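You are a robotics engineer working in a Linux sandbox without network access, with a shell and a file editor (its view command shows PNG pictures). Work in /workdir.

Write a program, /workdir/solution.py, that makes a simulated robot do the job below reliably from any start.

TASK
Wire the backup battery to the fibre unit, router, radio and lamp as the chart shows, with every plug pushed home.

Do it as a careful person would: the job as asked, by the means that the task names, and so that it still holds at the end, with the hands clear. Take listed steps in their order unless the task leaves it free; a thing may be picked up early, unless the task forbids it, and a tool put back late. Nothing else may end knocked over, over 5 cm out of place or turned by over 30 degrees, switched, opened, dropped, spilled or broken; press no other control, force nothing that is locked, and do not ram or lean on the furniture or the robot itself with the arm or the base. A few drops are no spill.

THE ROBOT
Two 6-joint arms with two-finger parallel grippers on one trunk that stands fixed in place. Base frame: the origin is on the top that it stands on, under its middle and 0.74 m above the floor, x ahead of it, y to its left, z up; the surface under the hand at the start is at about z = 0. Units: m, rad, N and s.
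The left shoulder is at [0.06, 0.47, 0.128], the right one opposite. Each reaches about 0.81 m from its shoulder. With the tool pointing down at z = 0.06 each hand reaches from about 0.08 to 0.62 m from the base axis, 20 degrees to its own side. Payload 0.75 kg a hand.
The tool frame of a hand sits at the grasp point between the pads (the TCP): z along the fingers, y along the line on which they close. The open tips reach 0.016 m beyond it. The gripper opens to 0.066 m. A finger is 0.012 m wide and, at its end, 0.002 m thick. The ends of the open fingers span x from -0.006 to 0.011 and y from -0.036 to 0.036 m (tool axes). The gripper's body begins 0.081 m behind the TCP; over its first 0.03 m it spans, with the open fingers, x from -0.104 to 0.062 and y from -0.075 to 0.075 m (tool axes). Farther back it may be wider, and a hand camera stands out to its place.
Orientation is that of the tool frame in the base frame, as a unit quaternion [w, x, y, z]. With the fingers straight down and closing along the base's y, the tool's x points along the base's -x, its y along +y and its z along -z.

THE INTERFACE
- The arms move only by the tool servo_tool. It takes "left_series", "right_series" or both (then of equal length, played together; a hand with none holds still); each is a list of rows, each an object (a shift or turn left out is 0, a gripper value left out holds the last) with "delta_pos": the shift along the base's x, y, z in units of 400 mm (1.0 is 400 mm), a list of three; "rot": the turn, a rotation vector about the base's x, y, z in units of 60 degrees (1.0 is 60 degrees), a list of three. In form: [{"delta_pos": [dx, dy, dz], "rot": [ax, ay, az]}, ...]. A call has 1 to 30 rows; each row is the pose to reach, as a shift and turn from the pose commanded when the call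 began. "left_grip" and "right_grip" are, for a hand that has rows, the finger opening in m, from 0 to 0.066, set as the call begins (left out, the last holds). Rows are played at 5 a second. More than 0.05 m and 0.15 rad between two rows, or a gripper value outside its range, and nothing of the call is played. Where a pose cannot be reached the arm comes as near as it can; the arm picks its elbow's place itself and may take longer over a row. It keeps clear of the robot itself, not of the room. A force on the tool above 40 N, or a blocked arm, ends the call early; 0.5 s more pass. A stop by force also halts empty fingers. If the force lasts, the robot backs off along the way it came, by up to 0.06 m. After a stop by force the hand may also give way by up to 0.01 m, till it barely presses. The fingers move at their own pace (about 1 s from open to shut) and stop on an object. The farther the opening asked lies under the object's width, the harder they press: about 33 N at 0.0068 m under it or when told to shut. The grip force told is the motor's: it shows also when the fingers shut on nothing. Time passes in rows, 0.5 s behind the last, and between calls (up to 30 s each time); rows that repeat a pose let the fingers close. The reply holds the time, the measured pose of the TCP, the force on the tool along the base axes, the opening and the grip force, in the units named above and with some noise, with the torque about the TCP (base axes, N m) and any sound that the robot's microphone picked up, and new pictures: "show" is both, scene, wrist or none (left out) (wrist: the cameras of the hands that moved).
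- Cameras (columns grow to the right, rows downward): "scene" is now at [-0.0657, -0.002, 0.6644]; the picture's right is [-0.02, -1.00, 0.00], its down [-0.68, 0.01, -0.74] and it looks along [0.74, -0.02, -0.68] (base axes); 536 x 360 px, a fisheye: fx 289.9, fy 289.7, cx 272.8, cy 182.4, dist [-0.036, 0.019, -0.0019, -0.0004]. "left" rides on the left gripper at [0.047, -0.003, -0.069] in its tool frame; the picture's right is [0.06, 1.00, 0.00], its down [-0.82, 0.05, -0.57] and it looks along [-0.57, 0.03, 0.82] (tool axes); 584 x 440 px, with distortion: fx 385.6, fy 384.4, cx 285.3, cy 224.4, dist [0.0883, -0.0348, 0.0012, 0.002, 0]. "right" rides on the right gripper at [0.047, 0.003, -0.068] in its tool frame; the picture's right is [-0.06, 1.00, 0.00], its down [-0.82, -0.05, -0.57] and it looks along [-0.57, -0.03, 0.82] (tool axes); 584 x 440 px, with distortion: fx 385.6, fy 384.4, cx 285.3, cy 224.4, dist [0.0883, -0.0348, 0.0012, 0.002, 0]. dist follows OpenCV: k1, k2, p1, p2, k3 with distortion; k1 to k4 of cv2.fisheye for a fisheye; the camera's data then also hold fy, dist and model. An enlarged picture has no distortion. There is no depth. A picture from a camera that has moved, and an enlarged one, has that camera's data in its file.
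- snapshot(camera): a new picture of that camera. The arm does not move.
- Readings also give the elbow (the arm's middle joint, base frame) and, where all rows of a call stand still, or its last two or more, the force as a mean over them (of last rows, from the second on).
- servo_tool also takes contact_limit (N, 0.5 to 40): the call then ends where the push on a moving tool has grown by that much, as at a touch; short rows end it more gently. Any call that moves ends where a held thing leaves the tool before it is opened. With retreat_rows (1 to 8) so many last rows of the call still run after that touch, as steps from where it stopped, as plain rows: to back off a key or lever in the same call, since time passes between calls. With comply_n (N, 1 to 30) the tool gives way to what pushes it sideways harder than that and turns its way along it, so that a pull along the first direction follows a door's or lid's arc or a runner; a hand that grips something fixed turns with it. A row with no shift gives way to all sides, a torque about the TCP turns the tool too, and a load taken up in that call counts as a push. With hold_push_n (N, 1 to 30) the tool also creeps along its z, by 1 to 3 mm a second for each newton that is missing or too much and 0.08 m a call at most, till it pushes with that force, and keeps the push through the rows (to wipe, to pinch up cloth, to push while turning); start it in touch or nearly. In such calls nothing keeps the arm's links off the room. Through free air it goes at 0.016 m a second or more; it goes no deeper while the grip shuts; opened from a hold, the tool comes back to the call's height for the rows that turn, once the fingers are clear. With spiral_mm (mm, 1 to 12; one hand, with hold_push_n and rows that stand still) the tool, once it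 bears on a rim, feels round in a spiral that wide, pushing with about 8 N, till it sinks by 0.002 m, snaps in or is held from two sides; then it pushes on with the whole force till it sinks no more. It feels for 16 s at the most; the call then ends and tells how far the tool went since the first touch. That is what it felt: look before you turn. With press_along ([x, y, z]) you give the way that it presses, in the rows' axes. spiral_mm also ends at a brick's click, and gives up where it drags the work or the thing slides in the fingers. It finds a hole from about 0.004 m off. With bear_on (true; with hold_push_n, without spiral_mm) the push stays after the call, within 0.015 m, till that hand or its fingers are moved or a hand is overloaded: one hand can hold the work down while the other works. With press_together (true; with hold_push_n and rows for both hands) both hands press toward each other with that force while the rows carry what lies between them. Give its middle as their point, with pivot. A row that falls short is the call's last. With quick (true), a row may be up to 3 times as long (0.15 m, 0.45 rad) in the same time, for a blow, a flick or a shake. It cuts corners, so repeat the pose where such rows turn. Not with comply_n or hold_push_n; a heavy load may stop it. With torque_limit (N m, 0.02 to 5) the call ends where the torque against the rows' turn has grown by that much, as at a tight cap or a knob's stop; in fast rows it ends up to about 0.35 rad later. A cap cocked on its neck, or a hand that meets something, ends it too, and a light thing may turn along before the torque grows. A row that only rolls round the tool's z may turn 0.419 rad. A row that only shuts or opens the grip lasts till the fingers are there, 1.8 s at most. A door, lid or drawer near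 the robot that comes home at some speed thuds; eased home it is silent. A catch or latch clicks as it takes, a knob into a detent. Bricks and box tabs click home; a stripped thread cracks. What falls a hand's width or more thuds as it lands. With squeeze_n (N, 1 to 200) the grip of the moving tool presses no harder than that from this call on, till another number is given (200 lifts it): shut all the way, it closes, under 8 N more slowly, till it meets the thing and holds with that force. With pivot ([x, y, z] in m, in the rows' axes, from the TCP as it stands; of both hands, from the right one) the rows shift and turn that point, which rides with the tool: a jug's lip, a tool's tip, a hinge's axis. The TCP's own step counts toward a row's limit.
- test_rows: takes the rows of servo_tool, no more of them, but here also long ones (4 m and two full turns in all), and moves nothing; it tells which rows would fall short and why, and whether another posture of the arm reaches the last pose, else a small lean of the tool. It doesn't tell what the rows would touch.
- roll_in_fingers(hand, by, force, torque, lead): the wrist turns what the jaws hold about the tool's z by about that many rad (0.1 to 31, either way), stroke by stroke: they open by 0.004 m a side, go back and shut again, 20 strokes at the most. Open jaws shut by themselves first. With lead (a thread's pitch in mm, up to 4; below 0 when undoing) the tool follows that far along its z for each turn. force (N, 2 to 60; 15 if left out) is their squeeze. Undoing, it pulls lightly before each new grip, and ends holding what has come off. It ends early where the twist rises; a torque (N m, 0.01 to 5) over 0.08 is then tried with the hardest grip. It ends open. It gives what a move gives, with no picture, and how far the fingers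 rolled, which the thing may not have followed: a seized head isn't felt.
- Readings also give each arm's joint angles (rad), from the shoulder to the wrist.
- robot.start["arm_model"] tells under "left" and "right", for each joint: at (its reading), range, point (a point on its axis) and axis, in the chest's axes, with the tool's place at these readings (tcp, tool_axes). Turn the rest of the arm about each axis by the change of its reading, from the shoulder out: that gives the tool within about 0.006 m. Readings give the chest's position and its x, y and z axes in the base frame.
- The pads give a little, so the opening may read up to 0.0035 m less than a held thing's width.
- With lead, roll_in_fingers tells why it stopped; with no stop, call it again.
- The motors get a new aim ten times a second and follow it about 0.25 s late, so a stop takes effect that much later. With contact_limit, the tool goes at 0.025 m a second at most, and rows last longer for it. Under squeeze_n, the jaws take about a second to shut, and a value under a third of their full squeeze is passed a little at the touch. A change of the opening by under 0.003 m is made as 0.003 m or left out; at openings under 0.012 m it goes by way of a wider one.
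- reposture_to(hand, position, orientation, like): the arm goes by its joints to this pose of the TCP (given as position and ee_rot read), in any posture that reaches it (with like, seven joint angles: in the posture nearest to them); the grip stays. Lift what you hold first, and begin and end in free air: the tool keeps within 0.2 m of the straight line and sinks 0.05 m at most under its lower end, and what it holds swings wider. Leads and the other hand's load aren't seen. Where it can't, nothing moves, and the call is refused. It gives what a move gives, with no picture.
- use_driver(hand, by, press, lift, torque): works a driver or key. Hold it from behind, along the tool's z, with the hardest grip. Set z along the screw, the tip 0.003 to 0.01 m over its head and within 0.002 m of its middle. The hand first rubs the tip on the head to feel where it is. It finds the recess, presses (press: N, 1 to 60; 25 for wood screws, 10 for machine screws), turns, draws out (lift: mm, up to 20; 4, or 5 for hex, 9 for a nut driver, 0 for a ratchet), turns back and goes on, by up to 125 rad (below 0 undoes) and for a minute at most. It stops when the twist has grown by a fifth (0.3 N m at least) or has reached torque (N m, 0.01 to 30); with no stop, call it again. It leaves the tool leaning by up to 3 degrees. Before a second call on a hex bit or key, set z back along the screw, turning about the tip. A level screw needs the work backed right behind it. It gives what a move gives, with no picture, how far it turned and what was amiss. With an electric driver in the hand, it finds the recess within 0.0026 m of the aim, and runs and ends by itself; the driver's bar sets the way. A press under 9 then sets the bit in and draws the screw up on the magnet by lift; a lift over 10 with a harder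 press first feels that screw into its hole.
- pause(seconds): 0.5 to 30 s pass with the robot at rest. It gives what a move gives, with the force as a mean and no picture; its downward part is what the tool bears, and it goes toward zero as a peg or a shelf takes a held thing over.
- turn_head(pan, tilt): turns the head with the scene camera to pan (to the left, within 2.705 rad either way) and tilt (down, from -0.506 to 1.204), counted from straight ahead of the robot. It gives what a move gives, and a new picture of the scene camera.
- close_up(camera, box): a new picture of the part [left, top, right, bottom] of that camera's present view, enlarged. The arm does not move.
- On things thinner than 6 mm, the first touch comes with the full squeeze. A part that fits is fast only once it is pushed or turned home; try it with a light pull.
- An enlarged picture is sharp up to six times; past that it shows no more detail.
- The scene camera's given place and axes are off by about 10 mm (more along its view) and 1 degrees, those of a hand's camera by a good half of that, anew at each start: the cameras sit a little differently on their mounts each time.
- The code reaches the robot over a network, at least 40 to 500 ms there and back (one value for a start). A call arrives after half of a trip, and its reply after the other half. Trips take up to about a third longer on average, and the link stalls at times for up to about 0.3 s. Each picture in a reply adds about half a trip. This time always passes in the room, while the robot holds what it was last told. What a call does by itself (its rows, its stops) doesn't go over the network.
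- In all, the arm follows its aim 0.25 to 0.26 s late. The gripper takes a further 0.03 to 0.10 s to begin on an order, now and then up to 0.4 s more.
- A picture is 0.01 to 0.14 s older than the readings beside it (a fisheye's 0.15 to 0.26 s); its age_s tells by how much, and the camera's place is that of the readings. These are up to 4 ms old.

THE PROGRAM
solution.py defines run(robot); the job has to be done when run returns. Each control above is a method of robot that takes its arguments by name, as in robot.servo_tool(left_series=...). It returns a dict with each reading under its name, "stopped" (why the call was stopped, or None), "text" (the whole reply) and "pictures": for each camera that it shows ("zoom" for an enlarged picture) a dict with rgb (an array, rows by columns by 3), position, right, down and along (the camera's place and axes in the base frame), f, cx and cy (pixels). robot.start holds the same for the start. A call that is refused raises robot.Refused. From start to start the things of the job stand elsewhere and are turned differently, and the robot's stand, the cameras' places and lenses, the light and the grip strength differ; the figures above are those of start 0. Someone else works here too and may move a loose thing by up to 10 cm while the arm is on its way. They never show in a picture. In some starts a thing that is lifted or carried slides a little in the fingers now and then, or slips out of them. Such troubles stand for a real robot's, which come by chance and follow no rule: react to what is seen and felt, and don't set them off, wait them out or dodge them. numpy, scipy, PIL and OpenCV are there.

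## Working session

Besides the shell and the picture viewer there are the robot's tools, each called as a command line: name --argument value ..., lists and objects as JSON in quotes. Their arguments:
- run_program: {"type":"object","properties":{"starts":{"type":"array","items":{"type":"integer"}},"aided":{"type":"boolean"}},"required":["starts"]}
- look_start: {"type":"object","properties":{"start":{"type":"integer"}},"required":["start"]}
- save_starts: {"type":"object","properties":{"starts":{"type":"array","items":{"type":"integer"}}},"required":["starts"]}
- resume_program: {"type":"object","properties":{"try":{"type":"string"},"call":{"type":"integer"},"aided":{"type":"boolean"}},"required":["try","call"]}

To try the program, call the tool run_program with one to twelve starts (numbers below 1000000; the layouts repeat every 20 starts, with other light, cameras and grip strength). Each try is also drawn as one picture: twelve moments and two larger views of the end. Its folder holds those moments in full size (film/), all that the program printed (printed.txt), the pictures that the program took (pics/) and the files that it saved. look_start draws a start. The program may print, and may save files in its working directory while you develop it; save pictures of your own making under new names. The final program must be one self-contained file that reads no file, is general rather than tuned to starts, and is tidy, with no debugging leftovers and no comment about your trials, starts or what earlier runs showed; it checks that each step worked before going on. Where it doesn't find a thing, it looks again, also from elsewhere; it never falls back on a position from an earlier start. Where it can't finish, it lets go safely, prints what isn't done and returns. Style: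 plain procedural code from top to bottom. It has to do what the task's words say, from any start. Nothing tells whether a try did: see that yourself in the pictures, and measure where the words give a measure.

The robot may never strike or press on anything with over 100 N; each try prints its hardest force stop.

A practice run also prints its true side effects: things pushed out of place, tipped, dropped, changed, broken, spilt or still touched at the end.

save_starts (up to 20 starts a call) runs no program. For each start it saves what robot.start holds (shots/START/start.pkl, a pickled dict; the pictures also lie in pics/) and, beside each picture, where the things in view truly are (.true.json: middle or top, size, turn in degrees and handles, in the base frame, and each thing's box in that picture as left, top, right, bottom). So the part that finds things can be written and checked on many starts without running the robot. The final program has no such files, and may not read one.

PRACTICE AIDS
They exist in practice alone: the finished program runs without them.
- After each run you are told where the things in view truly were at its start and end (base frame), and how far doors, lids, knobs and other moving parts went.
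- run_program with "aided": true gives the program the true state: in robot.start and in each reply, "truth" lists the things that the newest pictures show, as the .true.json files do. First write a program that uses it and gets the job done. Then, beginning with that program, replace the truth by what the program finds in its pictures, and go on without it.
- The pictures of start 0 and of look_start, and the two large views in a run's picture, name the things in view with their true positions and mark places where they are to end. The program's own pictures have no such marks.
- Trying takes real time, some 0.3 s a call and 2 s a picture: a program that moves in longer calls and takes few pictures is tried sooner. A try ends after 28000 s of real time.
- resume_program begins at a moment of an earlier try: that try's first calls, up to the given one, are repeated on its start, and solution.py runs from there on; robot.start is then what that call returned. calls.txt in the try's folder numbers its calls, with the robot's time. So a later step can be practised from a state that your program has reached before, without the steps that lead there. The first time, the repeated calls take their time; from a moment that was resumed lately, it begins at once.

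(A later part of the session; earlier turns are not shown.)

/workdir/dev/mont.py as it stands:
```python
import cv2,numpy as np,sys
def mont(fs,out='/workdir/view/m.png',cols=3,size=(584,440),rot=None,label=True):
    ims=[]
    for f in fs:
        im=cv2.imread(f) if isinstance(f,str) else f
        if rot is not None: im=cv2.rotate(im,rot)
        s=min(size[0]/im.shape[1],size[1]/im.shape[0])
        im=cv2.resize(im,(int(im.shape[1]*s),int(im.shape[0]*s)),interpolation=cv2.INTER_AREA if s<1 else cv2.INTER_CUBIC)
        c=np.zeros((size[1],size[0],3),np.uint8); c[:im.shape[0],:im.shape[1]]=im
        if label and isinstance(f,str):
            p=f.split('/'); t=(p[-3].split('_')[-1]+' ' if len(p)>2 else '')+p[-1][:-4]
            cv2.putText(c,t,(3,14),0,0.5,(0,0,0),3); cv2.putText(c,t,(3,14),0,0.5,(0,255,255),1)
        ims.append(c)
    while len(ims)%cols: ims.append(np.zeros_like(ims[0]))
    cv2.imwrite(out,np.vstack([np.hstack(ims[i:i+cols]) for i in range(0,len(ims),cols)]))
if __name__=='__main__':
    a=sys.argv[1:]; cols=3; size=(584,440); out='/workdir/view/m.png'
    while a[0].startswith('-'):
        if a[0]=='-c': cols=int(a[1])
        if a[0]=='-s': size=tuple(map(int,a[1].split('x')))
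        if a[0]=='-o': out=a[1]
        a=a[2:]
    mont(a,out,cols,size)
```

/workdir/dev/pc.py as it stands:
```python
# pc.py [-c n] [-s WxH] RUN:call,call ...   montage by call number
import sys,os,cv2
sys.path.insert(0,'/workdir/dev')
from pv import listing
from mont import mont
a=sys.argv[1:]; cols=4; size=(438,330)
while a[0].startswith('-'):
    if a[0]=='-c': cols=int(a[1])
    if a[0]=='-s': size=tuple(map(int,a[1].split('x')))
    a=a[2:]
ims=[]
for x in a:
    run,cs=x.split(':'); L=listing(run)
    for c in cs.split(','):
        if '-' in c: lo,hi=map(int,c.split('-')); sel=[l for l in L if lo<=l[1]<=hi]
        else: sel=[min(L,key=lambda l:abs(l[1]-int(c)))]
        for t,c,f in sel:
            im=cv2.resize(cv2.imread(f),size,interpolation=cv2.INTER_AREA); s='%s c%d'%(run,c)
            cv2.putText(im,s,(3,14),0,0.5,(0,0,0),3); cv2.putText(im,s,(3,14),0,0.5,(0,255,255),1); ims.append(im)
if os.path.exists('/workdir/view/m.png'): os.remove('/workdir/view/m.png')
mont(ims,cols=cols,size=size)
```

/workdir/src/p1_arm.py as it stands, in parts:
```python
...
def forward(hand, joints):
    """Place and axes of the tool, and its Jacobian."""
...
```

```bash
cd /workdir; awk '($1>=177 && $1<=347) || ($1>=870 && $1<=970)' runs/035_start2/trace.txt | grep -a "recognise\|down" | cut -c1-170
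```

```text
181 324 recognise orange flat 1.478 0.9721 lead 0.1904 [0.4353 0.1044 0.007] bearing 155.8 tilt [-0.058 88.99] 3
187 336 recognise orange flat 1.365 0.8573 lead 1.365 [0.4479 0.1047 0.002] bearing 156.2 tilt [-3.177 86.29] 6
189 338 recognise orange flat 1.279 0.779 lead 1.279 [0.4516 0.1068 0.005] bearing 156.8 tilt [-3.172 86.58] 6
192 344  down [0.125 -0.4312 -2.556] 0.016
205 372 recognise orange flat 1.458 0.9631 lead 0.057 [0.4221 0.1093 0.015] bearing 158.5 tilt [2.86 86.59] 3
211 382 recognise orange flat 1.28 0.9031 lead 1.28 [0.4287 0.1087 0.013] bearing 159.2 tilt [-2.459 -82.11] 6
213 384 recognise orange flat 1.129 0.8668 lead 1.129 [0.4306 0.1118 0.015] bearing 160.1 tilt [-2.625 84.28] 6
216 390  down [1.425 1.383 2.901] 0.026
229 418 recognise orange flat 1.438 0.9596 lead 0.066 [0.4197 0.1031 0.011] bearing 162 tilt [1.155 88.46] 3
235 427 recognise orange flat 1.286 0.7648 lead 1.286 [0.4291 0.1038 0.003] bearing 162.6 tilt [-2.985 86.3] 6
237 430 recognise orange flat 1.305 0.8076 lead 1.305 [0.4351 0.1065 0.004] bearing 163.3 tilt [-3.075 86.6] 6
240 436  down [0.2699 -1.329 -3.144] 0.016
252 462 recognise orange flat 1.402 0.9635 lead 0.023 [0.41 0.1086 0.009] bearing 159.6 tilt [3.276 86.61] 11
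258 472 recognise orange flat 1.361 0.845 lead 1.361 [0.4211 0.109 0.002] bearing 160.1 tilt [-1.065 88.53] 6
260 475 recognise orange flat 1.237 0.7755 lead 1.237 [0.4254 0.1113 0.005] bearing 160.8 tilt [-0.053 89.73] 6
263 480  down [-0.2079 0.5167 -2.806] 0.016
276 508 recognise orange flat 1.465 0.9633 lead 0.098 [0.425 0.1062 0.015] bearing 162 tilt [3.154 86.46] 3
282 519 recognise orange flat 1.319 0.9328 lead 1.319 [0.4343 0.1062 0.003] bearing 162.7 tilt [-2.861 86.53] 6
284 522 recognise orange flat 1.344 0.8251 lead 1.344 [0.4391 0.1092 0.006] bearing 163.7 tilt [-2.335 87.52] 6
287 527  down [0.7974 -1.224 -1.819] 0.017
301 557 recognise white flat 1.533 0.9139 lead 0.423 [0.5333 -0.055 -0.002] bearing -90.61 tilt [-3.028 -8.022] 2
306 565 recognise white flat 1.238 0.831 lead 1.238 [0.5261 -0.052 0.000] bearing -89.74 tilt [1.832 -2.256] 6
308 567 recognise white flat 0.9805 0.8291 lead 0.9805 [0.5277 -0.051 0.001] bearing -89.88 tilt [1.561 -1.941] 6
311 573  down [0.8533 -1.292 -2.244] 0.014
323 598 recognise white flat 1.429 0.9122 lead 0.2691 [0.4263 -0.066 0.000] bearing 158.1 tilt [11.2 -44.77] 8
329 611 recognise white flat 1.64 0.9829 lead 1.64 [0.4251 -0.071 0.005] bearing 158.1 tilt [0.096 3.054] 1
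331 614 recognise white flat 1.481 0.8338 lead 1.481 [0.426 -0.070 0.005] bearing 158 tilt [0.1363 3.278] 1
334 619  down [0.1095 0.5096 -0.574] 0.016
345 639 recognise white flat 1.66 0.9914 lead 0.4889 [0.4277 -0.063 0.005] bearing 157.4 tilt [0.1435 2.192] 2
875 1464 recognise white small 1.486 0.9768 lead 0.327 [0.4093 0.196 0.005] bearing 161.4 tilt [2.241 23.88] 2
881 1476 recognise white small 1.459 0.8825 lead 1.459 [0.4262 0.193 0.017] bearing 162.3 tilt [1.76 28.4] 3
883 1479 recognise white small 1.527 0.9808 lead 1.527 [0.4275 0.1949 0.016] bearing 162.6 tilt [1.889 27.82] 3
886 1484  down [-0.3267 0.4353 0.1334] 0.027
897 1506 recognise white small 1.492 0.974 lead 0.5571 [0.4137 0.1924 0.005] bearing 161.9 tilt [2.419 24.46] 2
903 1519 recognise white small 1.456 0.8842 lead 1.456 [0.4305 0.1893 0.017] bearing 162.9 tilt [2.045 28.78] 3
905 1521 recognise white small 1.515 0.9745 lead 1.515 [0.4312 0.1912 0.016] bearing 163.1 tilt [2.082 28.47] 3
908 1526  down [0.3623 1.512 -0.1297] 0.027
919 1549 recognise white small 1.49 0.9758 lead 0.3366 [0.4158 0.1951 0.004] bearing 158.9 tilt [2.108 24.19] 2
925 1562 recognise white small 1.448 0.8855 lead 1.448 [0.4323 0.192 0.017] bearing 159.7 tilt [2.046 28.45] 3
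927 1564 recognise white small 1.433 0.8898 lead 1.433 [0.4335 0.1935 0.017] bearing 160 tilt [1.92 27.91] 3
930 1569  down [-1.79 0.2393 -0.5211] 0.027
941 1591 recognise white small 1.52 0.9784 lead 0.424 [0.4113 0.1875 0.004] bearing 164.1 tilt [1.913 19.82] 2
947 1604 recognise white small 1.452 0.8851 lead 1.452 [0.4279 0.1849 0.017] bearing 165 tilt [3.07 28.15] 3
949 1607 recognise white small 1.463 0.9095 lead 1.463 [0.429 0.1867 0.016] bearing 165.3 tilt [2.397 27.82] 3
952 1612  down [-0.1514 -0.7047 -0.5928] 0.027
963 1635 recognise white small 1.521 0.9754 lead 0.5411 [0.412 0.1825 0.005] bearing 167.1 tilt [1.396 19.25] 2
966 1640 recognise white small 0.8916 0.9801 lead 0.8916 [0.4288 0.1798 0.018] bearing 167 tilt [2.439 27.85] 6
968 1642 recognise white small 1.146 0.9844 lead 1.146 [0.43 0.1811 0.018] bearing 167 tilt [2.493 27.74] 6
```

```bash
cd /workdir; for r in runs/035_start[5-9] runs/034_start[34]; do echo $r; grep -a "recognise\| down \| pick \| held " $r/trace.txt | awk '/ down /{print prev; print; f=1; next} / held /{if(f)print; f=0; next} {prev=$0; f=0}' | sed -e 's/lead [0-9.]* //; s/recognise //' | cut -c1-110 | paste -s -d' ' | sed -e 's/ \([0-9]* [0-9]* \(orange\|white\|blue\|yellow\)\)/\n\1/g' | cut -c1-220; done | head -90
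```

```text
runs/035_start5
49 104 orange round 1.475 0.9935 [0.3611 0.2516 0.007] bearing 101.5 tilt [0.5083 1.982] 1 52 110  down [0.3836 -0.4261 -3.723] 0.016
69 143 white small 1.582 0.8945 [0.4705 0.2568 0.007] bearing 95.12 tilt [1.11 -0.044] 1 72 149  down [-0.4923 -0.1033 -0.2265] 0.018
91 185 yellow round 1.508 0.9473 [0.3803 -0.3293 0.008] bearing -89.78 tilt [0.983 1.562] 1 94 191  down [-0.086 -0.2841 -0.8289] 0.018
111 224 blue round 1.42 0.9476 [0.4434 -0.3459 0.008] bearing -90.11 tilt [1.061 3.855] 1 114 230  down [-0.6637 -0.4196 -0.5624] 0.018
132 266 orange flat 1.504 0.8305 [0.4148 -0.1667 0.007] bearing -109.2 tilt [-3.544 0.9374] 1 135 272  down [0.1667 0.7771 0.507] 0.019
154 310 orange flat 1.373 0.9822 [0.4029 0.062 0.008] bearing 177.5 tilt [-3.379 -0.2904] 6 157 317  down [0.5068 0.321 -0.4871] 0.021 160 321 held 0.9246 [-1.441 -0.049 10.99] [-24.11 -0.1057 14.88] [-0.155 9.728 0.1557
231 423 white flat 1.644 0.992 [0.482 -0.067 0.005] bearing -74.25 tilt [3.145 -0.305] 1 234 429  down [-2.323 -0.5577 -3.241] 0.016
251 465 white flat 1.638 0.9881 [0.3933 -0.054 0.004] bearing 163.6 tilt [-1.532 1.137] 1 254 471  down [1.841 0.5269 0.6559] 0.017 257 475 held 0.9275 [-3.14 0.1535 12.17] [-25.74 0.2923 16.43] [0.5536 10.68 -0.3997] 0.
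311 551 yellow round 1.521 0.9224 [0.4274 -0.1048 0.006] bearing 103.9 tilt [-1.776 -1.958] 1 314 558  down [-0.8757 1.725 -2.599] 0.016
330 590 yellow round 1.236 0.9964 [0.4873 -0.1004 0.004] bearing 111.2 tilt [-1.769 -1.193] 3 333 596  down [1.491 1.913 0.7582] 0.017 336 600 held 0.9965 [-3.065 0.1337 12.99] [-25.24 0.2286 20.15] [-0.036 17.89 -0.2314
384 661 blue round 1.235 0.9932 [0.407 -0.085 0.004] bearing 101.8 tilt [-1.896 -2.862] 3 387 667  down [-1.543 -0.4605 -0.1572] 0.017 390 671 held 0.9939 [0.9877 0.1017 13.83] [-21.17 0.018 21.02] [0.032 17.98 0.2042] 0
441 738 blue round 1.416 0.9449 [0.442 -0.5131 0.008] bearing -93.42 tilt [1.46 -1.385] 3 444 744  down [0.5059 -0.2755 0.021] 0.019
461 780 blue round 1.232 0.9841 [0.4118 -0.3764 0.009] bearing -174.4 tilt [0.093 -4.134] 3 464 786  down [-0.1201 -1.066 0.1162] 0.021 467 791 held 0.9909 [-0.4033 0.1519 13.02] [-22.65 0.2708 19.94] [-0.044 17.27 -0.29
513 852 yellow round 1.225 0.991 [0.5151 -0.5109 0.009] bearing -92.87 tilt [1.805 5.898] 3 516 858  down [-0.058 0.7835 -0.5791] 0.021 519 862 held 0.9896 [-0.2318 0.1352 12.94] [-22.32 0.1802 20.35] [-0.018 18.53 -0.10
573 949 white small 1.181 0.905 [0.4418 0.3201 0.007] bearing 109.4 tilt [1.668 0.034] 6 576 956  down [-0.951 -0.1737 -0.7531] 0.018
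593 994 white small 1.226 0.9885 [0.3845 0.1904 0.006] bearing -159.4 tilt [-0.2993 -0.7267] 6 596 1000  down [0.5525 0.8491 0.7709] 0.020 599 1005 held 0.9681 [-1.484 0.005 15.18] [-20.02 0.095 23.94] [-0.086 25.31 -0.2
647 1068 orange round 1.222 0.943 [0.5017 0.3408 0.008] bearing 117.1 tilt [0.060 -0.041] 3 650 1074  down [-0.5342 0.5074 -0.6219] 0.018
667 1109 orange round 1.23 0.9944 [0.4359 0.2746 0.007] bearing 173 tilt [-1.033 -1.616] 3 670 1115  down [-0.4609 1.553 1.484] 0.020 673 1120 held 0.9955 [-0.676 -0.047 12.09] [-22.87 -0.098 19.19] [0.019 17.73 0.1249] 
runs/035_start6
50 102 orange round 1.465 0.9363 [0.3846 0.3832 0.007] bearing 96.61 tilt [1.592 1.584] 1 53 107  down [0.067 0.3546 -0.9366] 0.017
70 138 white small 1.535 0.8834 [0.5357 0.3319 0.007] bearing 93.47 tilt [1.59 -0.4428] 1 73 144  down [-1.01 -0.2801 1.136] 0.018
92 178 yellow round 1.596 0.9436 [0.3684 -0.2657 0.006] bearing -95.17 tilt [0.3933 1.808] 1 95 184  down [-0.7433 -0.6075 -0.055] 0.017
112 215 blue round 1.533 0.9564 [0.4434 -0.2937 0.007] bearing -96.7 tilt [2.73 1.755] 1 115 221  down [0.7135 -1.271 0.6899] 0.017
140 273 orange flat 1.464 0.8098 [0.4573 -0.072 0.004] bearing -96.96 tilt [-1.26 1.773] 1 143 278  down [-0.3849 2.113 -3.753] 0.015
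171 333 orange flat 1.231 0.8112 [0.4378 0.1089 0.012] bearing 169.6 tilt [-5.628 -24.6] 6 174 339  down [-0.3875 2.005 1.642] 0.022
190 371 orange flat 1.29 0.9857 [0.4539 0.1475 0.006] bearing 171.4 tilt [-2.977 -0.5209] 6 193 377  down [-0.4558 0.3298 1.035] 0.019 196 382 held 0.9559 [-1.092 -0.051 12.02] [-23.48 -0.083 17.3] [0.1324 13.28 0.066] 0
246 437 white flat 1.043 0.8079 [0.5405 0.058 0.006] bearing -86.09 tilt [0.4089 0.5685] 6 249 443  down [1.306 1.376 -2.461] 0.020
265 472 white flat 1.609 0.9883 [0.4504 0.1394 0.007] bearing -164.1 tilt [-4.491 0.086] 1 268 478  down [-1.177 1.333 -0.2073] 0.021 271 482 held 0.972 [-0.1808 0.009 14.87] [-22.22 0.2991 21.43] [0.223 16.56 -0.7661] 0
337 585 yellow round 1.527 0.9606 [0.5138 0.1137 0.009] bearing 12.98 tilt [1.354 0.1949] 1 340 590  down [-1.03 1.72 -2.161] 0.019
360 633 yellow round 1.249 0.9934 [0.4331 0.028 0.005] bearing 67.22 tilt [0.1625 -2.892] 3 363 639  down [-0.090 0.4101 -0.042] 0.017 366 643 held 0.9935 [-0.7733 0.051 12.33] [-22.84 0.3203 19.8] [-0.1081 18.68 -0.6569
416 702 blue round 1.237 0.9966 [0.4822 0.016 0.006] bearing 82.18 tilt [-0.6763 -0.7765] 3 419 708  down [0.4358 1.024 -1.395] 0.018 422 712 held 0.9946 [-1.131 0.047 13.93] [-23.33 0.3388 21.01] [-0.1109 17.7 -0.7122] 
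472 772 blue round 1.479 0.9635 [0.4426 -0.4227 0.008] bearing -98.33 tilt [3.337 0.9593] 1 475 777  down [-0.8994 -0.6018 -0.3585] 0.018
492 812 blue round 1.223 0.9935 [0.4332 -0.2511 0.006] bearing -177.8 tilt [-3.645 1.619] 3 495 818  down [0.4482 -2.46 -1.322] 0.018 498 822 held 0.9878 [-1.256 0.081 14.52] [-23.47 0.4038 21.55] [-0.1219 17.57 -0.7887]
555 902 yellow round 1.224 0.9941 [0.5322 -0.1428 0.007] bearing 22.76 tilt [-3.14 -2.489] 3 558 907  down [0.6915 -0.079 1.263] 0.018
574 936 yellow round 1.154 0.9867 [0.4556 -0.321 0.012] bearing 160 tilt [-22.74 -0.4528] 3 577 943  down [-0.080 0.778 1.345] 0.025 580 947 held 0.9946 [-1.92 0.1541 11.29] [-23.67 0.7701 19.63] [-0.2772 20.97 -1.498] 0
630 1012 white small 1.561 0.8882 [0.4422 0.4443 0.007] bearing 96.34 tilt [1.89 -0.2032] 1 633 1018  down [0.7124 -0.9895 0.3995] 0.018
650 1053 white small 1.194 0.9849 [0.3974 0.2835 0.007] bearing 171.4 tilt [-8.997 -0.6267] 6 653 1059  down [-0.8135 -0.099 0.8274] 0.022 656 1063 held 0.96 [-0.3707 -0.035 14.8] [-18.89 0.008 23.6] [0.43 25.42 -0.2188]
704 1122 orange round 1.552 0.9391 [0.4668 0.2595 0.008] bearing 67.83 tilt [1.913 1.634] 1 707 1128  down [-0.5229 -0.6545 0.1411] 0.018
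725 1166 orange round 1.236 0.9948 [0.4318 0.3804 0.007] bearing 165 tilt [-1.743 1.071] 3 728 1172  down [0.5278 0.5261 -3.164] 0.018 731 1176 held 0.9937 [-2.825 -0.015 15.29] [-25.05 0.023 22.29] [-0.014 17.49 -0.094]
782 1243 orange flat 1.631 0.9843 [0.3657 0.1181 0.006] bearing -152.9 tilt [-4.193 0.092] 1 785 1249  down [-2.151 0.069 0.9419] 0.018
801 1280 orange flat 1.632 0.9876 [0.3751 0.1102 0.006] bearing -148.7 tilt [-1.178 0.2981] 1 804 1285  down [0.5082 0.3825 -2.102] 0.019 807 1289 held 0.9661 [-1.519 0.006 16.62] [-23.51 0.152 23.35] [-0.025 17.04 -0.36
runs/035_start7
51 123 orange round 1.455 0.9293 [0.4034 0.4242 0.009] bearing 103.5 tilt [0.037 -1.298] 1 54 130  down [-0.8519 -0.7054 -0.068] 0.019
71 166 white small 1.563 0.8877 [0.5643 0.3251 0.007] bearing 91.09 tilt [-1.827 1.824] 1 74 173  down [0.099 -0.065 1.045] 0.018
93 214 yellow round 1.503 0.9633 [0.4538 -0.2801 0.007] bearing -85 tilt [-1.235 3.984] 1 96 221  down [-0.3696 1.072 0.098] 0.018
113 257 blue round 1.483 0.9433 [0.5401 -0.2366 0.008] bearing -79.68 tilt [-0.6565 0.6248] 1 116 264  down [0.2131 1.05 -1.159] 0.018
139 316 orange flat 1.118 0.8738 [0.4438 -0.042 0.007] bearing -116.1 tilt [-7.476 -4.162] 6 142 324  down [-2.079 2.875 -4.487] 0.019
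171 391 orange flat 1.48 0.8301 [0.4185 0.1138 0.007] bearing 170.1 tilt [3.366 1.915] 1 174 398  down [-0.7366 0.1487 0.6517] 0.019
190 434 orange flat 1.641 0.986 [0.4521 0.1199 0.010] bearing -177.3 tilt [0.305 0.9107] 1 193 441  down [1.261 -0.9631 1.944] 0.023 196 446 held 0.9456 [-0.728 -0.1115 12.03] [-23.17 -0.1952 17.05] [0.1743 12.6 0.1909] 
242 518 white flat 1.473 0.8446 [0.5409 0.076 0.009] bearing -86.09 tilt [2.181 -2.691] 1 245 525  down [-1.529 3.093 -3.419] 0.022 248 530 held 0.583 [0.7964 0.1695 15.55] [-22.04 1.02 18.16] [-1.314 6.539 -2.049] 0.016
317 649 yellow round 1.243 0.9947 [0.4162 0.003 0.010] bearing 97.8 tilt [1.074 1.453] 3 320 656  down [-1.517 -1.386 -0.6533] 0.022 323 661 held 0.9943 [2.079 -0.092 14.35] [-20.05 -0.2438 21.63] [0.059 18.21 0.3711] 0.
378 757 blue round 1.231 0.9811 [0.4538 0.016 0.010] bearing 95.65 tilt [1.424 1.512] 3 381 764  down [-0.5334 0.7282 -0.6656] 0.022 384 769 held 0.9928 [1.079 -0.073 13.78] [-21.05 -0.054 21.08] [-0.008 18.26 -0.047] 0.
431 846 blue round 1.214 0.9561 [0.4294 -0.4176 0.008] bearing -100.4 tilt [-1.466 -1.296] 3 434 854  down [-0.5953 -0.7148 -0.028] 0.018
451 894 blue round 1.251 0.9939 [0.391 -0.2259 0.010] bearing -179.8 tilt [-1.01 1.937] 3 454 902  down [0.062 -0.5974 -0.993] 0.022 457 906 held 0.9927 [-0.1994 -0.074 14.12] [-22.47 -0.179 20.96] [0.038 17.09 0.2559] 0
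504 979 yellow round 1.21 0.9441 [0.5126 -0.4585 0.007] bearing -82.14 tilt [-1.823 0.009] 3 507 987  down [-0.1068 0.4226 1.289] 0.017
525 1033 yellow round 1.218 0.9768 [0.4293 -0.3117 0.009] bearing 177.5 tilt [1.393 0.6723] 3 528 1040  down [-0.1047 0.1107 0.3325] 0.021 531 1045 held 0.9799 [0.2043 -0.068 12.12] [-21.87 -0.1342 19.59] [0.027 18.7 0.1
581 1130 white small 1.191 0.9181 [0.4374 0.4641 0.006] bearing 105.9 tilt [-1.477 1.228] 6 584 1137  down [-0.3553 0.050 0.070] 0.017
602 1181 white small 1.241 0.9897 [0.4245 0.2815 0.009] bearing 164.7 tilt [-0.4502 1.183] 6 605 1188  down [1.595 0.9032 -0.7307] 0.023 608 1194 held 0.9735 [-2.827 -0.056 14.95] [-21.75 0.062 22.83] [3.135 22.57 -0.965
655 1267 orange round 1.206 0.9499 [0.5163 0.4471 0.007] bearing 82.57 tilt [-2.903 2.416] 3 658 1274  down [0.3461 0.546 0.3416] 0.018
676 1317 orange round 1.224 0.9939 [0.4273 0.371 0.008] bearing 177 tilt [1.47 -2.689] 3 679 1325  down [0.4284 -0.6469 -2.252] 0.019 682 1329 held 0.9961 [-0.7376 -0.1317 14.08] [-22.9 -0.2171 21.26] [0.033 17.95 0.2082
runs/035_start8
50 114 orange round 1.452 0.9226 [0.4892 0.4007 0.007] bearing 98.95 tilt [-1.055 2.706] 1 53 121  down [0.333 0.023 -0.7736] 0.018
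70 155 white small 1.563 0.9019 [0.4334 0.2168 0.008] bearing 99.06 tilt [0.544 -0.3361] 1 73 162  down [1.003 -0.5844 1.267] 0.019
93 203 yellow round 1.525 0.9436 [0.3515 -0.3009 0.007] bearing -87.17 tilt [1.466 2.946] 1 96 209  down [-0.094 -0.9855 -1.225] 0.016
113 244 blue round 1.423 0.9464 [0.3938 -0.3382 0.008] bearing -88.93 tilt [2.51 1.977] 1 116 251  down [0.1163 0.3429 1.259] 0.018
134 290 orange flat 1.6 0.9538 [0.445 0.046 0.008] bearing -106.3 tilt [-3.802 0.5122] 1 137 297  down [-0.6617 1.852 -6.241] 0.022 140 301 held 0.9348 [-1.013 -0.1633 19.98] [-23.37 -0.1154 25.37] [0.592 13.55 -0.1909] 
162 344 orange flat 1.504 0.8314 [0.4111 0.088 0.008] bearing -158.4 tilt [0.8772 1.524] 1 165 350  down [0.4169 0.1018 0.066] 0.020
181 384 orange flat 1.637 0.9877 [0.4394 0.1202 0.007] bearing -158.8 tilt [-2.829 0.7413] 1 184 390  down [-0.4197 -0.4145 0.2761] 0.021 187 395 held 0.962 [-1.23 -0.1455 12.53] [-23.23 -0.2609 19.25] [0.4908 16.98 0.21
233 462 white flat 1.503 0.8481 [0.4715 0.036 0.008] bearing -80.58 tilt [0.4115 -0.034] 1 236 468  down [-0.7246 1.48 -3.014] 0.022 239 473 held 0.7361 [0.1265 -0.1195 17.92] [-21.79 -0.042 24.91] [-0.048 17.68 -0.1896]
290 549 yellow round 1.235 0.9951 [0.3859 -0.007 0.005] bearing 111 tilt [-1.454 -2.106] 3 293 556  down [1.206 0.100 -2.52] 0.017 296 560 held 0.99 [-2.704 0.061 14.34] [-24.82 0.071 21.66] [-0.004 18.32 -0.026] 0.011
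345 630 blue round 1.232 0.9932 [0.4098 0.017 0.006] bearing 96.8 tilt [-1.564 -1.372] 3 348 637  down [0.5977 -0.1625 0.5438] 0.019 351 641 held 0.9817 [-1.37 -0.006 12.78] [-23.53 -0.1237 19.97] [0.045 17.97 0.2864] 0.
450 811 blue round 1.418 0.945 [0.4299 -0.4194 0.007] bearing -88.88 tilt [1.666 -2.769] 3 453 818  down [-0.6379 -0.3492 -1.511] 0.018
472 861 blue round 1.239 0.9921 [0.3906 -0.3049 0.007] bearing -161.4 tilt [-2.255 -1.156] 3 475 868  down [-0.5177 -0.7823 -0.4945] 0.019 478 872 held 0.984 [-1.446 0.072 13.61] [-23.69 0.1628 20.54] [-0.034 17.3 -0.222
527 944 yellow round 1.479 0.9332 [0.5141 -0.425 0.007] bearing -81.9 tilt [1.513 0.002] 1 530 951  down [0.3447 0.2026 -0.2329] 0.017
548 995 yellow round 1.195 0.9867 [0.4526 -0.3329 0.005] bearing 178.8 tilt [-2.05 -4.279] 3 551 1002  down [-0.3576 0.945 -0.2842] 0.017 554 1006 held 0.9934 [-0.8208 0.032 12.03] [-22.95 -0.016 19.33] [0.019 18.25 0.11
604 1084 white small 1.574 0.8902 [0.4337 0.4729 0.007] bearing 101.2 tilt [1.382 -0.5685] 1 607 1091  down [-0.934 -0.2655 -1.411] 0.018
625 1135 white small 1.232 0.9869 [0.3871 0.2619 0.005] bearing -159.7 tilt [-1.272 0.2316] 6 628 1142  down [0.9275 -0.7956 -0.5528] 0.019 631 1146 held 0.9567 [-2.319 -0.1125 16.09] [-20.87 -0.090 24.82] [-0.100 25.21 
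675 1214 orange round 1.399 0.9211 [0.52 0.4549 0.008] bearing 101.4 tilt [-0.9134 -0.070] 3 678 1220  down [0.6704 -0.249 0.2179] 0.018
695 1261 orange round 1.243 0.9937 [0.4332 0.3749 0.006] bearing 171.9 tilt [-2.156 0.3443] 3 698 1268  down [0.052 -0.4102 -1.003] 0.018 701 1272 held 0.9954 [-1.791 -0.1435 13.68] [-23.95 -0.2076 20.89] [0.025 18.02 0.
runs/035_start9
51 104 orange round 1.453 0.9312 [0.4295 0.2165 0.007] bearing 101 tilt [-1.923 0.6822] 1 54 110  down [-0.036 -0.2908 -0.6165] 0.017
72 143 white small 1.579 0.9479 [0.3929 0.3056 0.007] bearing 102.3 tilt [-3.689 -0.5883] 1 75 149  down [0.4669 -0.5956 -0.4459] 0.019
95 187 yellow round 1.475 0.9411 [0.3487 -0.3258 0.005] bearing -91.27 tilt [0.4246 2.315] 1 98 192  down [-0.2518 0.113 -3.324] 0.015
117 232 blue round 1.409 0.9346 [0.3546 -0.1046 0.006] bearing 70.29 tilt [3.147 -0.9518] 3 120 238  down [-0.5621 -0.191 -2.577] 0.016
142 290 orange flat 1.6 0.9562 [0.4806 0.040 0.008] bearing -97.65 tilt [-2.691 0.227] 1 145 295  down [-0.007 -0.6636 -7.087] 0.022 148 299 held 0.9388 [0.3903 -0.032 21.85] [-21.54 -0.2221 28.78] [0.6995 17.53 0.3726] 
169 335 orange flat 1.488 0.9203 [0.4082 0.096 0.000] bearing -165 tilt [0.1578 1.71] 3 172 340  down [-1.589 3.313 -10.78] 0.012
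191 378 orange flat 1.466 0.8327 [0.4415 0.1232 0.008] bearing -156.8 tilt [0.8507 0.9014] 1 194 384  down [-0.4139 2.064 -2.775] 0.019
220 440 orange flat 1.475 0.8391 [0.4489 0.1665 0.006] bearing -160.7 tilt [-0.1656 1.897] 1 223 446  down [-0.1505 1.281 0.8452] 0.017
242 484 orange flat 1.045 0.796 [0.425 0.1257 -0.010] bearing -156.8 tilt [-1.77 -10.78] 6 245 490  down [0.3217 -0.162 -16.37] 0.003
```

```bash
cd /workdir; cat > dev/t31.py <<'E'
exec(open('/workdir/dev/off.py').read())
np.set_printoptions(precision=1,suppress=True,linewidth=220)
S=np.loadtxt(glob.glob('/workdir/runs/%s*/servo.txt'%sys.argv[1])[0]); a,b=int(sys.argv[2]),int(sys.argv[3])
for r in S[(S[:,0]>=a)&(S[:,0]<=b)]:
    h='left' if r[1]>0 else 'right'; p,ax,_=forward(h,r[9:15])
    print(int(r[0]),h[0],p*1000,Rotation.from_matrix(ax*[1,-1,-1]).as_euler('ZXY',degrees=True))
E
python3 dev/t31.py 035_start2 138 295 | awk '{printf "%s%s",$0,(NR%2?"   |   ":"\n")}'; python3 dev/pc.py -c 4 035_start2:135,137,155,158,164,166,181,187,205,211,229,235
```

```text
138 r [ 477.7 -191.1   41. ] [-76.2  -1.5  -1.6]   |   139 r [ 478.8 -190.3   31.2] [-76.2  -1.4  -1.5]
140 r [ 477.8 -189.8   17.7] [-76.2  -1.5  -1. ]   |   141 r [ 478.1 -189.7   16.4] [-76.2  -1.4  -0.9]
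142 r [ 477.5 -190.4   51.5] [-76.1  -1.5  -1.1]   |   143 r [415.7  54.5  33.4] [-178.4  -30.    -0.3]
144 r [415.6  54.5  33. ] [-178.4  -30.    -0.2]   |   145 r [415.4  54.3  14.4] [-178.4  -29.9   -0.3]
146 r [414.9  58.3  17.1] [-178.5  -30.6   -0.1]   |   147 r [413.2  43.4  39.3] [-178.7  -30.3   -0.6]
149 r [ 420.1 -461.2  220. ] [-100.1   -0.    -0.1]   |   150 r [ 420.3 -461.2  220.1] [-100.1    0.    -0.1]
152 l [473.2 114.7 235.4] [  9.8  -7.3 -31.3]   |   153 l [476.4  98.8 237.1] [  5.6  -6.4 -33.2]
156 l [477.3 120.7 236.1] [  6.2   1.9 -33.8]   |   159 l [475.7  85.  241.1] [  5.9 -16.6 -32.1]
161 l [422.9  95.9  98.9] [109.2  -3.1  -9.9]   |   162 l [422.9  97.   85.4] [109.5  -3.1 -10.4]
165 l [430.  112.6  38.4] [109.9   0.1  -9.6]   |   167 l [428.9 112.6  36. ] [109.4   0.4  -9.7]
168 l [432.5 113.9  35.7] [109.9   0.   -9.3]   |   169 l [430.5 117.2  21.3] [110.1  -0.   -9.8]
170 l [430.9 117.7  21. ] [110.3  -0.   -9.8]   |   171 l [430.9 115.8  54.5] [110.3   0.3  -9.6]
172 l [443.7 122.9  36.5] [-136.1   -0.1   -0.1]   |   173 l [443.6 123.2  35.5] [-136.    -0.2   -0.1]
174 l [444.  122.7  25.3] [-136.3    0.2   -0.1]   |   175 l [443.9 122.8  18.4] [-136.1   -0.1   -0.1]
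176 l [443.9 123.1  47. ] [-135.8   -0.3   -0.2]   |   178 l [464.1 120.2 185.4] [ 88.8 -20.5  -4.6]
179 l [476.9 119.7 241.4] [  6.    1.5 -34.6]   |   182 l [474.9  83.7 241.2] [  5.9 -16.7 -31.9]
184 l [456.   92.1 162.8] [ 91.4 -15.3   4.5]   |   185 l [442.5 101.   77.9] [155.9   0.2  -0.1]
188 l [448.9 103.8  37.6] [156.1  -0.    3. ]   |   190 l [448.9 104.8  35.4] [156.1  -0.1   2.8]
191 l [453.8 105.6  29.7] [156.9  -0.1   3.3]   |   192 l [454.3 105.2  18.9] [156.6  -0.1   3.3]
193 l [451.8 101.3  18.4] [156.1   0.5   3.3]   |   194 l [454.3 104.8  49.9] [156.7   0.2   3. ]
195 l [456.2 130.1  54.6] [-146.7   45.4   -0. ]   |   196 l [455.8 131.3  42.5] [-146.2   45.    -0.2]
197 l [455.6 128.7  25. ] [-146.4   45.1   -0.1]   |   198 l [456.9 126.8  27.4] [-146.1   45.5   -0.1]
199 l [444.6 143.6  51.9] [-146.3   46.     0.2]   |   201 l [458.1 135.2 159.4] [109.4  -3.1  31.6]
202 l [473.9 122.3 231.4] [ 11.2  -4.1 -31. ]   |   203 l [475.9 121.  238.4] [  6.    2.1 -34. ]
206 l [475.7  86.2 242.9] [  5.8 -16.4 -32.2]   |   208 l [435.8 103.9 107.2] [151.4  -0.   -1.2]
209 l [433.7 104.9  85.7] [158.4   0.1  -3. ]   |   212 l [430.3 108.4  48.4] [159.2  -0.    2.1]
214 l [429.7 109.2  48.6] [159.2  -0.2   2.2]   |   215 l [433.1 111.3  39.2] [160.    0.1   3. ]
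216 l [433.1 112.4  23.3] [160.3  -0.3   2. ]   |   217 l [433.6 112.9  23.4] [160.2  -0.4   2.1]
218 l [435.5 110.6  62.4] [160.6   0.    2.3]   |   219 l [441.7 127.7  43.7] [-147.4   45.4   -0.1]
220 l [441.6 127.7  43.4] [-147.1   45.4   -0.4]   |   221 l [441.9 126.4  26.2] [-147.2   45.5   -0.3]
222 l [442.6 125.2  27.8] [-146.9   45.7   -0.5]   |   223 l [432.4 140.8  53. ] [-147.1   46.3   -0.4]
225 l [451.5 132.3 160.3] [108.2  -2.3  32.2]   |   226 l [473.4 122.  232.9] [ 11.1  -4.  -30.7]
227 l [476.1 120.1 240.4] [  6.2   1.9 -34.2]   |   230 l [475.7  84.  244. ] [  6.1 -16.6 -32.3]
232 l [431.7  97.8 109.2] [154.7  -0.3   0.3]   |   233 l [429.2  98.9  84.2] [162.1  -0.1  -1.5]
236 l [431.6 102.5  41.5] [162.7   0.    2.8]   |   238 l [430.7 102.5  40.8] [162.7  -0.3   3. ]
239 l [435.5 105.7  30.5] [163.2  -0.2   2.9]   |   240 l [437.5 104.4  19.2] [162.9   0.    3.2]
241 l [435.1  98.6  18.4] [162.8   0.7   3.7]   |   242 l [438.7 106.2  50.9] [163.2   0.    3.1]
243 l [441.2 131.   41.8] [-148.    44.9    0.3]   |   244 l [442.  129.9  25.1] [-148.3   45.1    0.4]
245 l [443.1 127.9  27.6] [-147.    45.3   -0.4]   |   246 l [433.5 147.2  52.8] [-147.    45.9   -0. ]
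248 l [452.8 137.4 159.7] [108.9  -2.8  31.9]   |   249 l [475.6 122.2 231. ] [ 11.   -4.4 -30.8]
250 l [476.8 120.8 238. ] [  6.1   1.8 -34.3]   |   253 l [477.1  84.  243.2] [  5.8 -16.6 -32.5]
255 l [426.2 102.6 106.5] [152.6   0.2  -1.3]   |   256 l [422.6 104.   79.2] [159.3   0.3  -3.1]
259 l [424.8 109.6  38. ] [160.    0.1   1.2]   |   261 l [425.1 109.3  38.4] [160.1   0.1   1.4]
262 l [429.9 110.2  30.6] [161.1   0.1   0.2]   |   263 l [429.5 110.4  19.1] [161.   -0.   -0.1]
264 l [427.1 105.1  18.5] [160.7   0.4   0.3]   |   265 l [429.1 108.6  51.1] [160.7   0.1   0.1]
266 l [457.9 127.4  43. ] [-147.4   45.4   -0.3]   |   267 l [457.3 127.9  42.2] [-147.7   45.1   -0.1]
268 l [457.5 126.1  25.6] [-147.9   45.4    0.1]   |   269 l [458.6 124.2  27.7] [-147.6   45.7   -0.1]
270 l [447.6 139.9  52.2] [-148.1   46.2    0. ]   |   272 l [460.1 131.3 159.3] [108.4  -2.8  31.2]
273 l [474.  119.9 232.5] [ 11.   -3.9 -30.9]   |   274 l [476.6 118.4 239.5] [  6.    2.3 -34.5]
277 l [474.7  82.9 243.5] [  5.8 -16.7 -32.4]   |   279 l [451.7  93.7 155. ] [105.5 -10.6   5.3]
280 l [437.1 101.4  86.5] [162.1   0.1  -3.3]   |   283 l [437.6 106.2  39.6] [162.8   0.1   2.5]
285 l [436.6 106.2  39.4] [162.6  -0.1   2.7]   |   286 l [443.  106.9  33.2] [163.6  -0.    2.8]
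287 l [441.3 107.3  19.1] [163.8   0.2   2.3]   |   288 l [438.9 101.9  18.5] [163.5   0.4   2.4]
289 l [441.7 108.1  50.5] [163.6   0.1   2.2]   |   290 l [454.8 128.5  41.7] [-148.    44.9   -0.1]
291 l [454.6 128.   24. ] [-148.3   44.9   -0. ]   |   292 l [455.4 125.8  27.6] [-147.9   45.4    0. ]
293 l [442.7 142.2  50.9] [-148.4   45.5    0.1]   |   295 l [429.4 309.6 186.1] [143.2   9.9  23.4]
```

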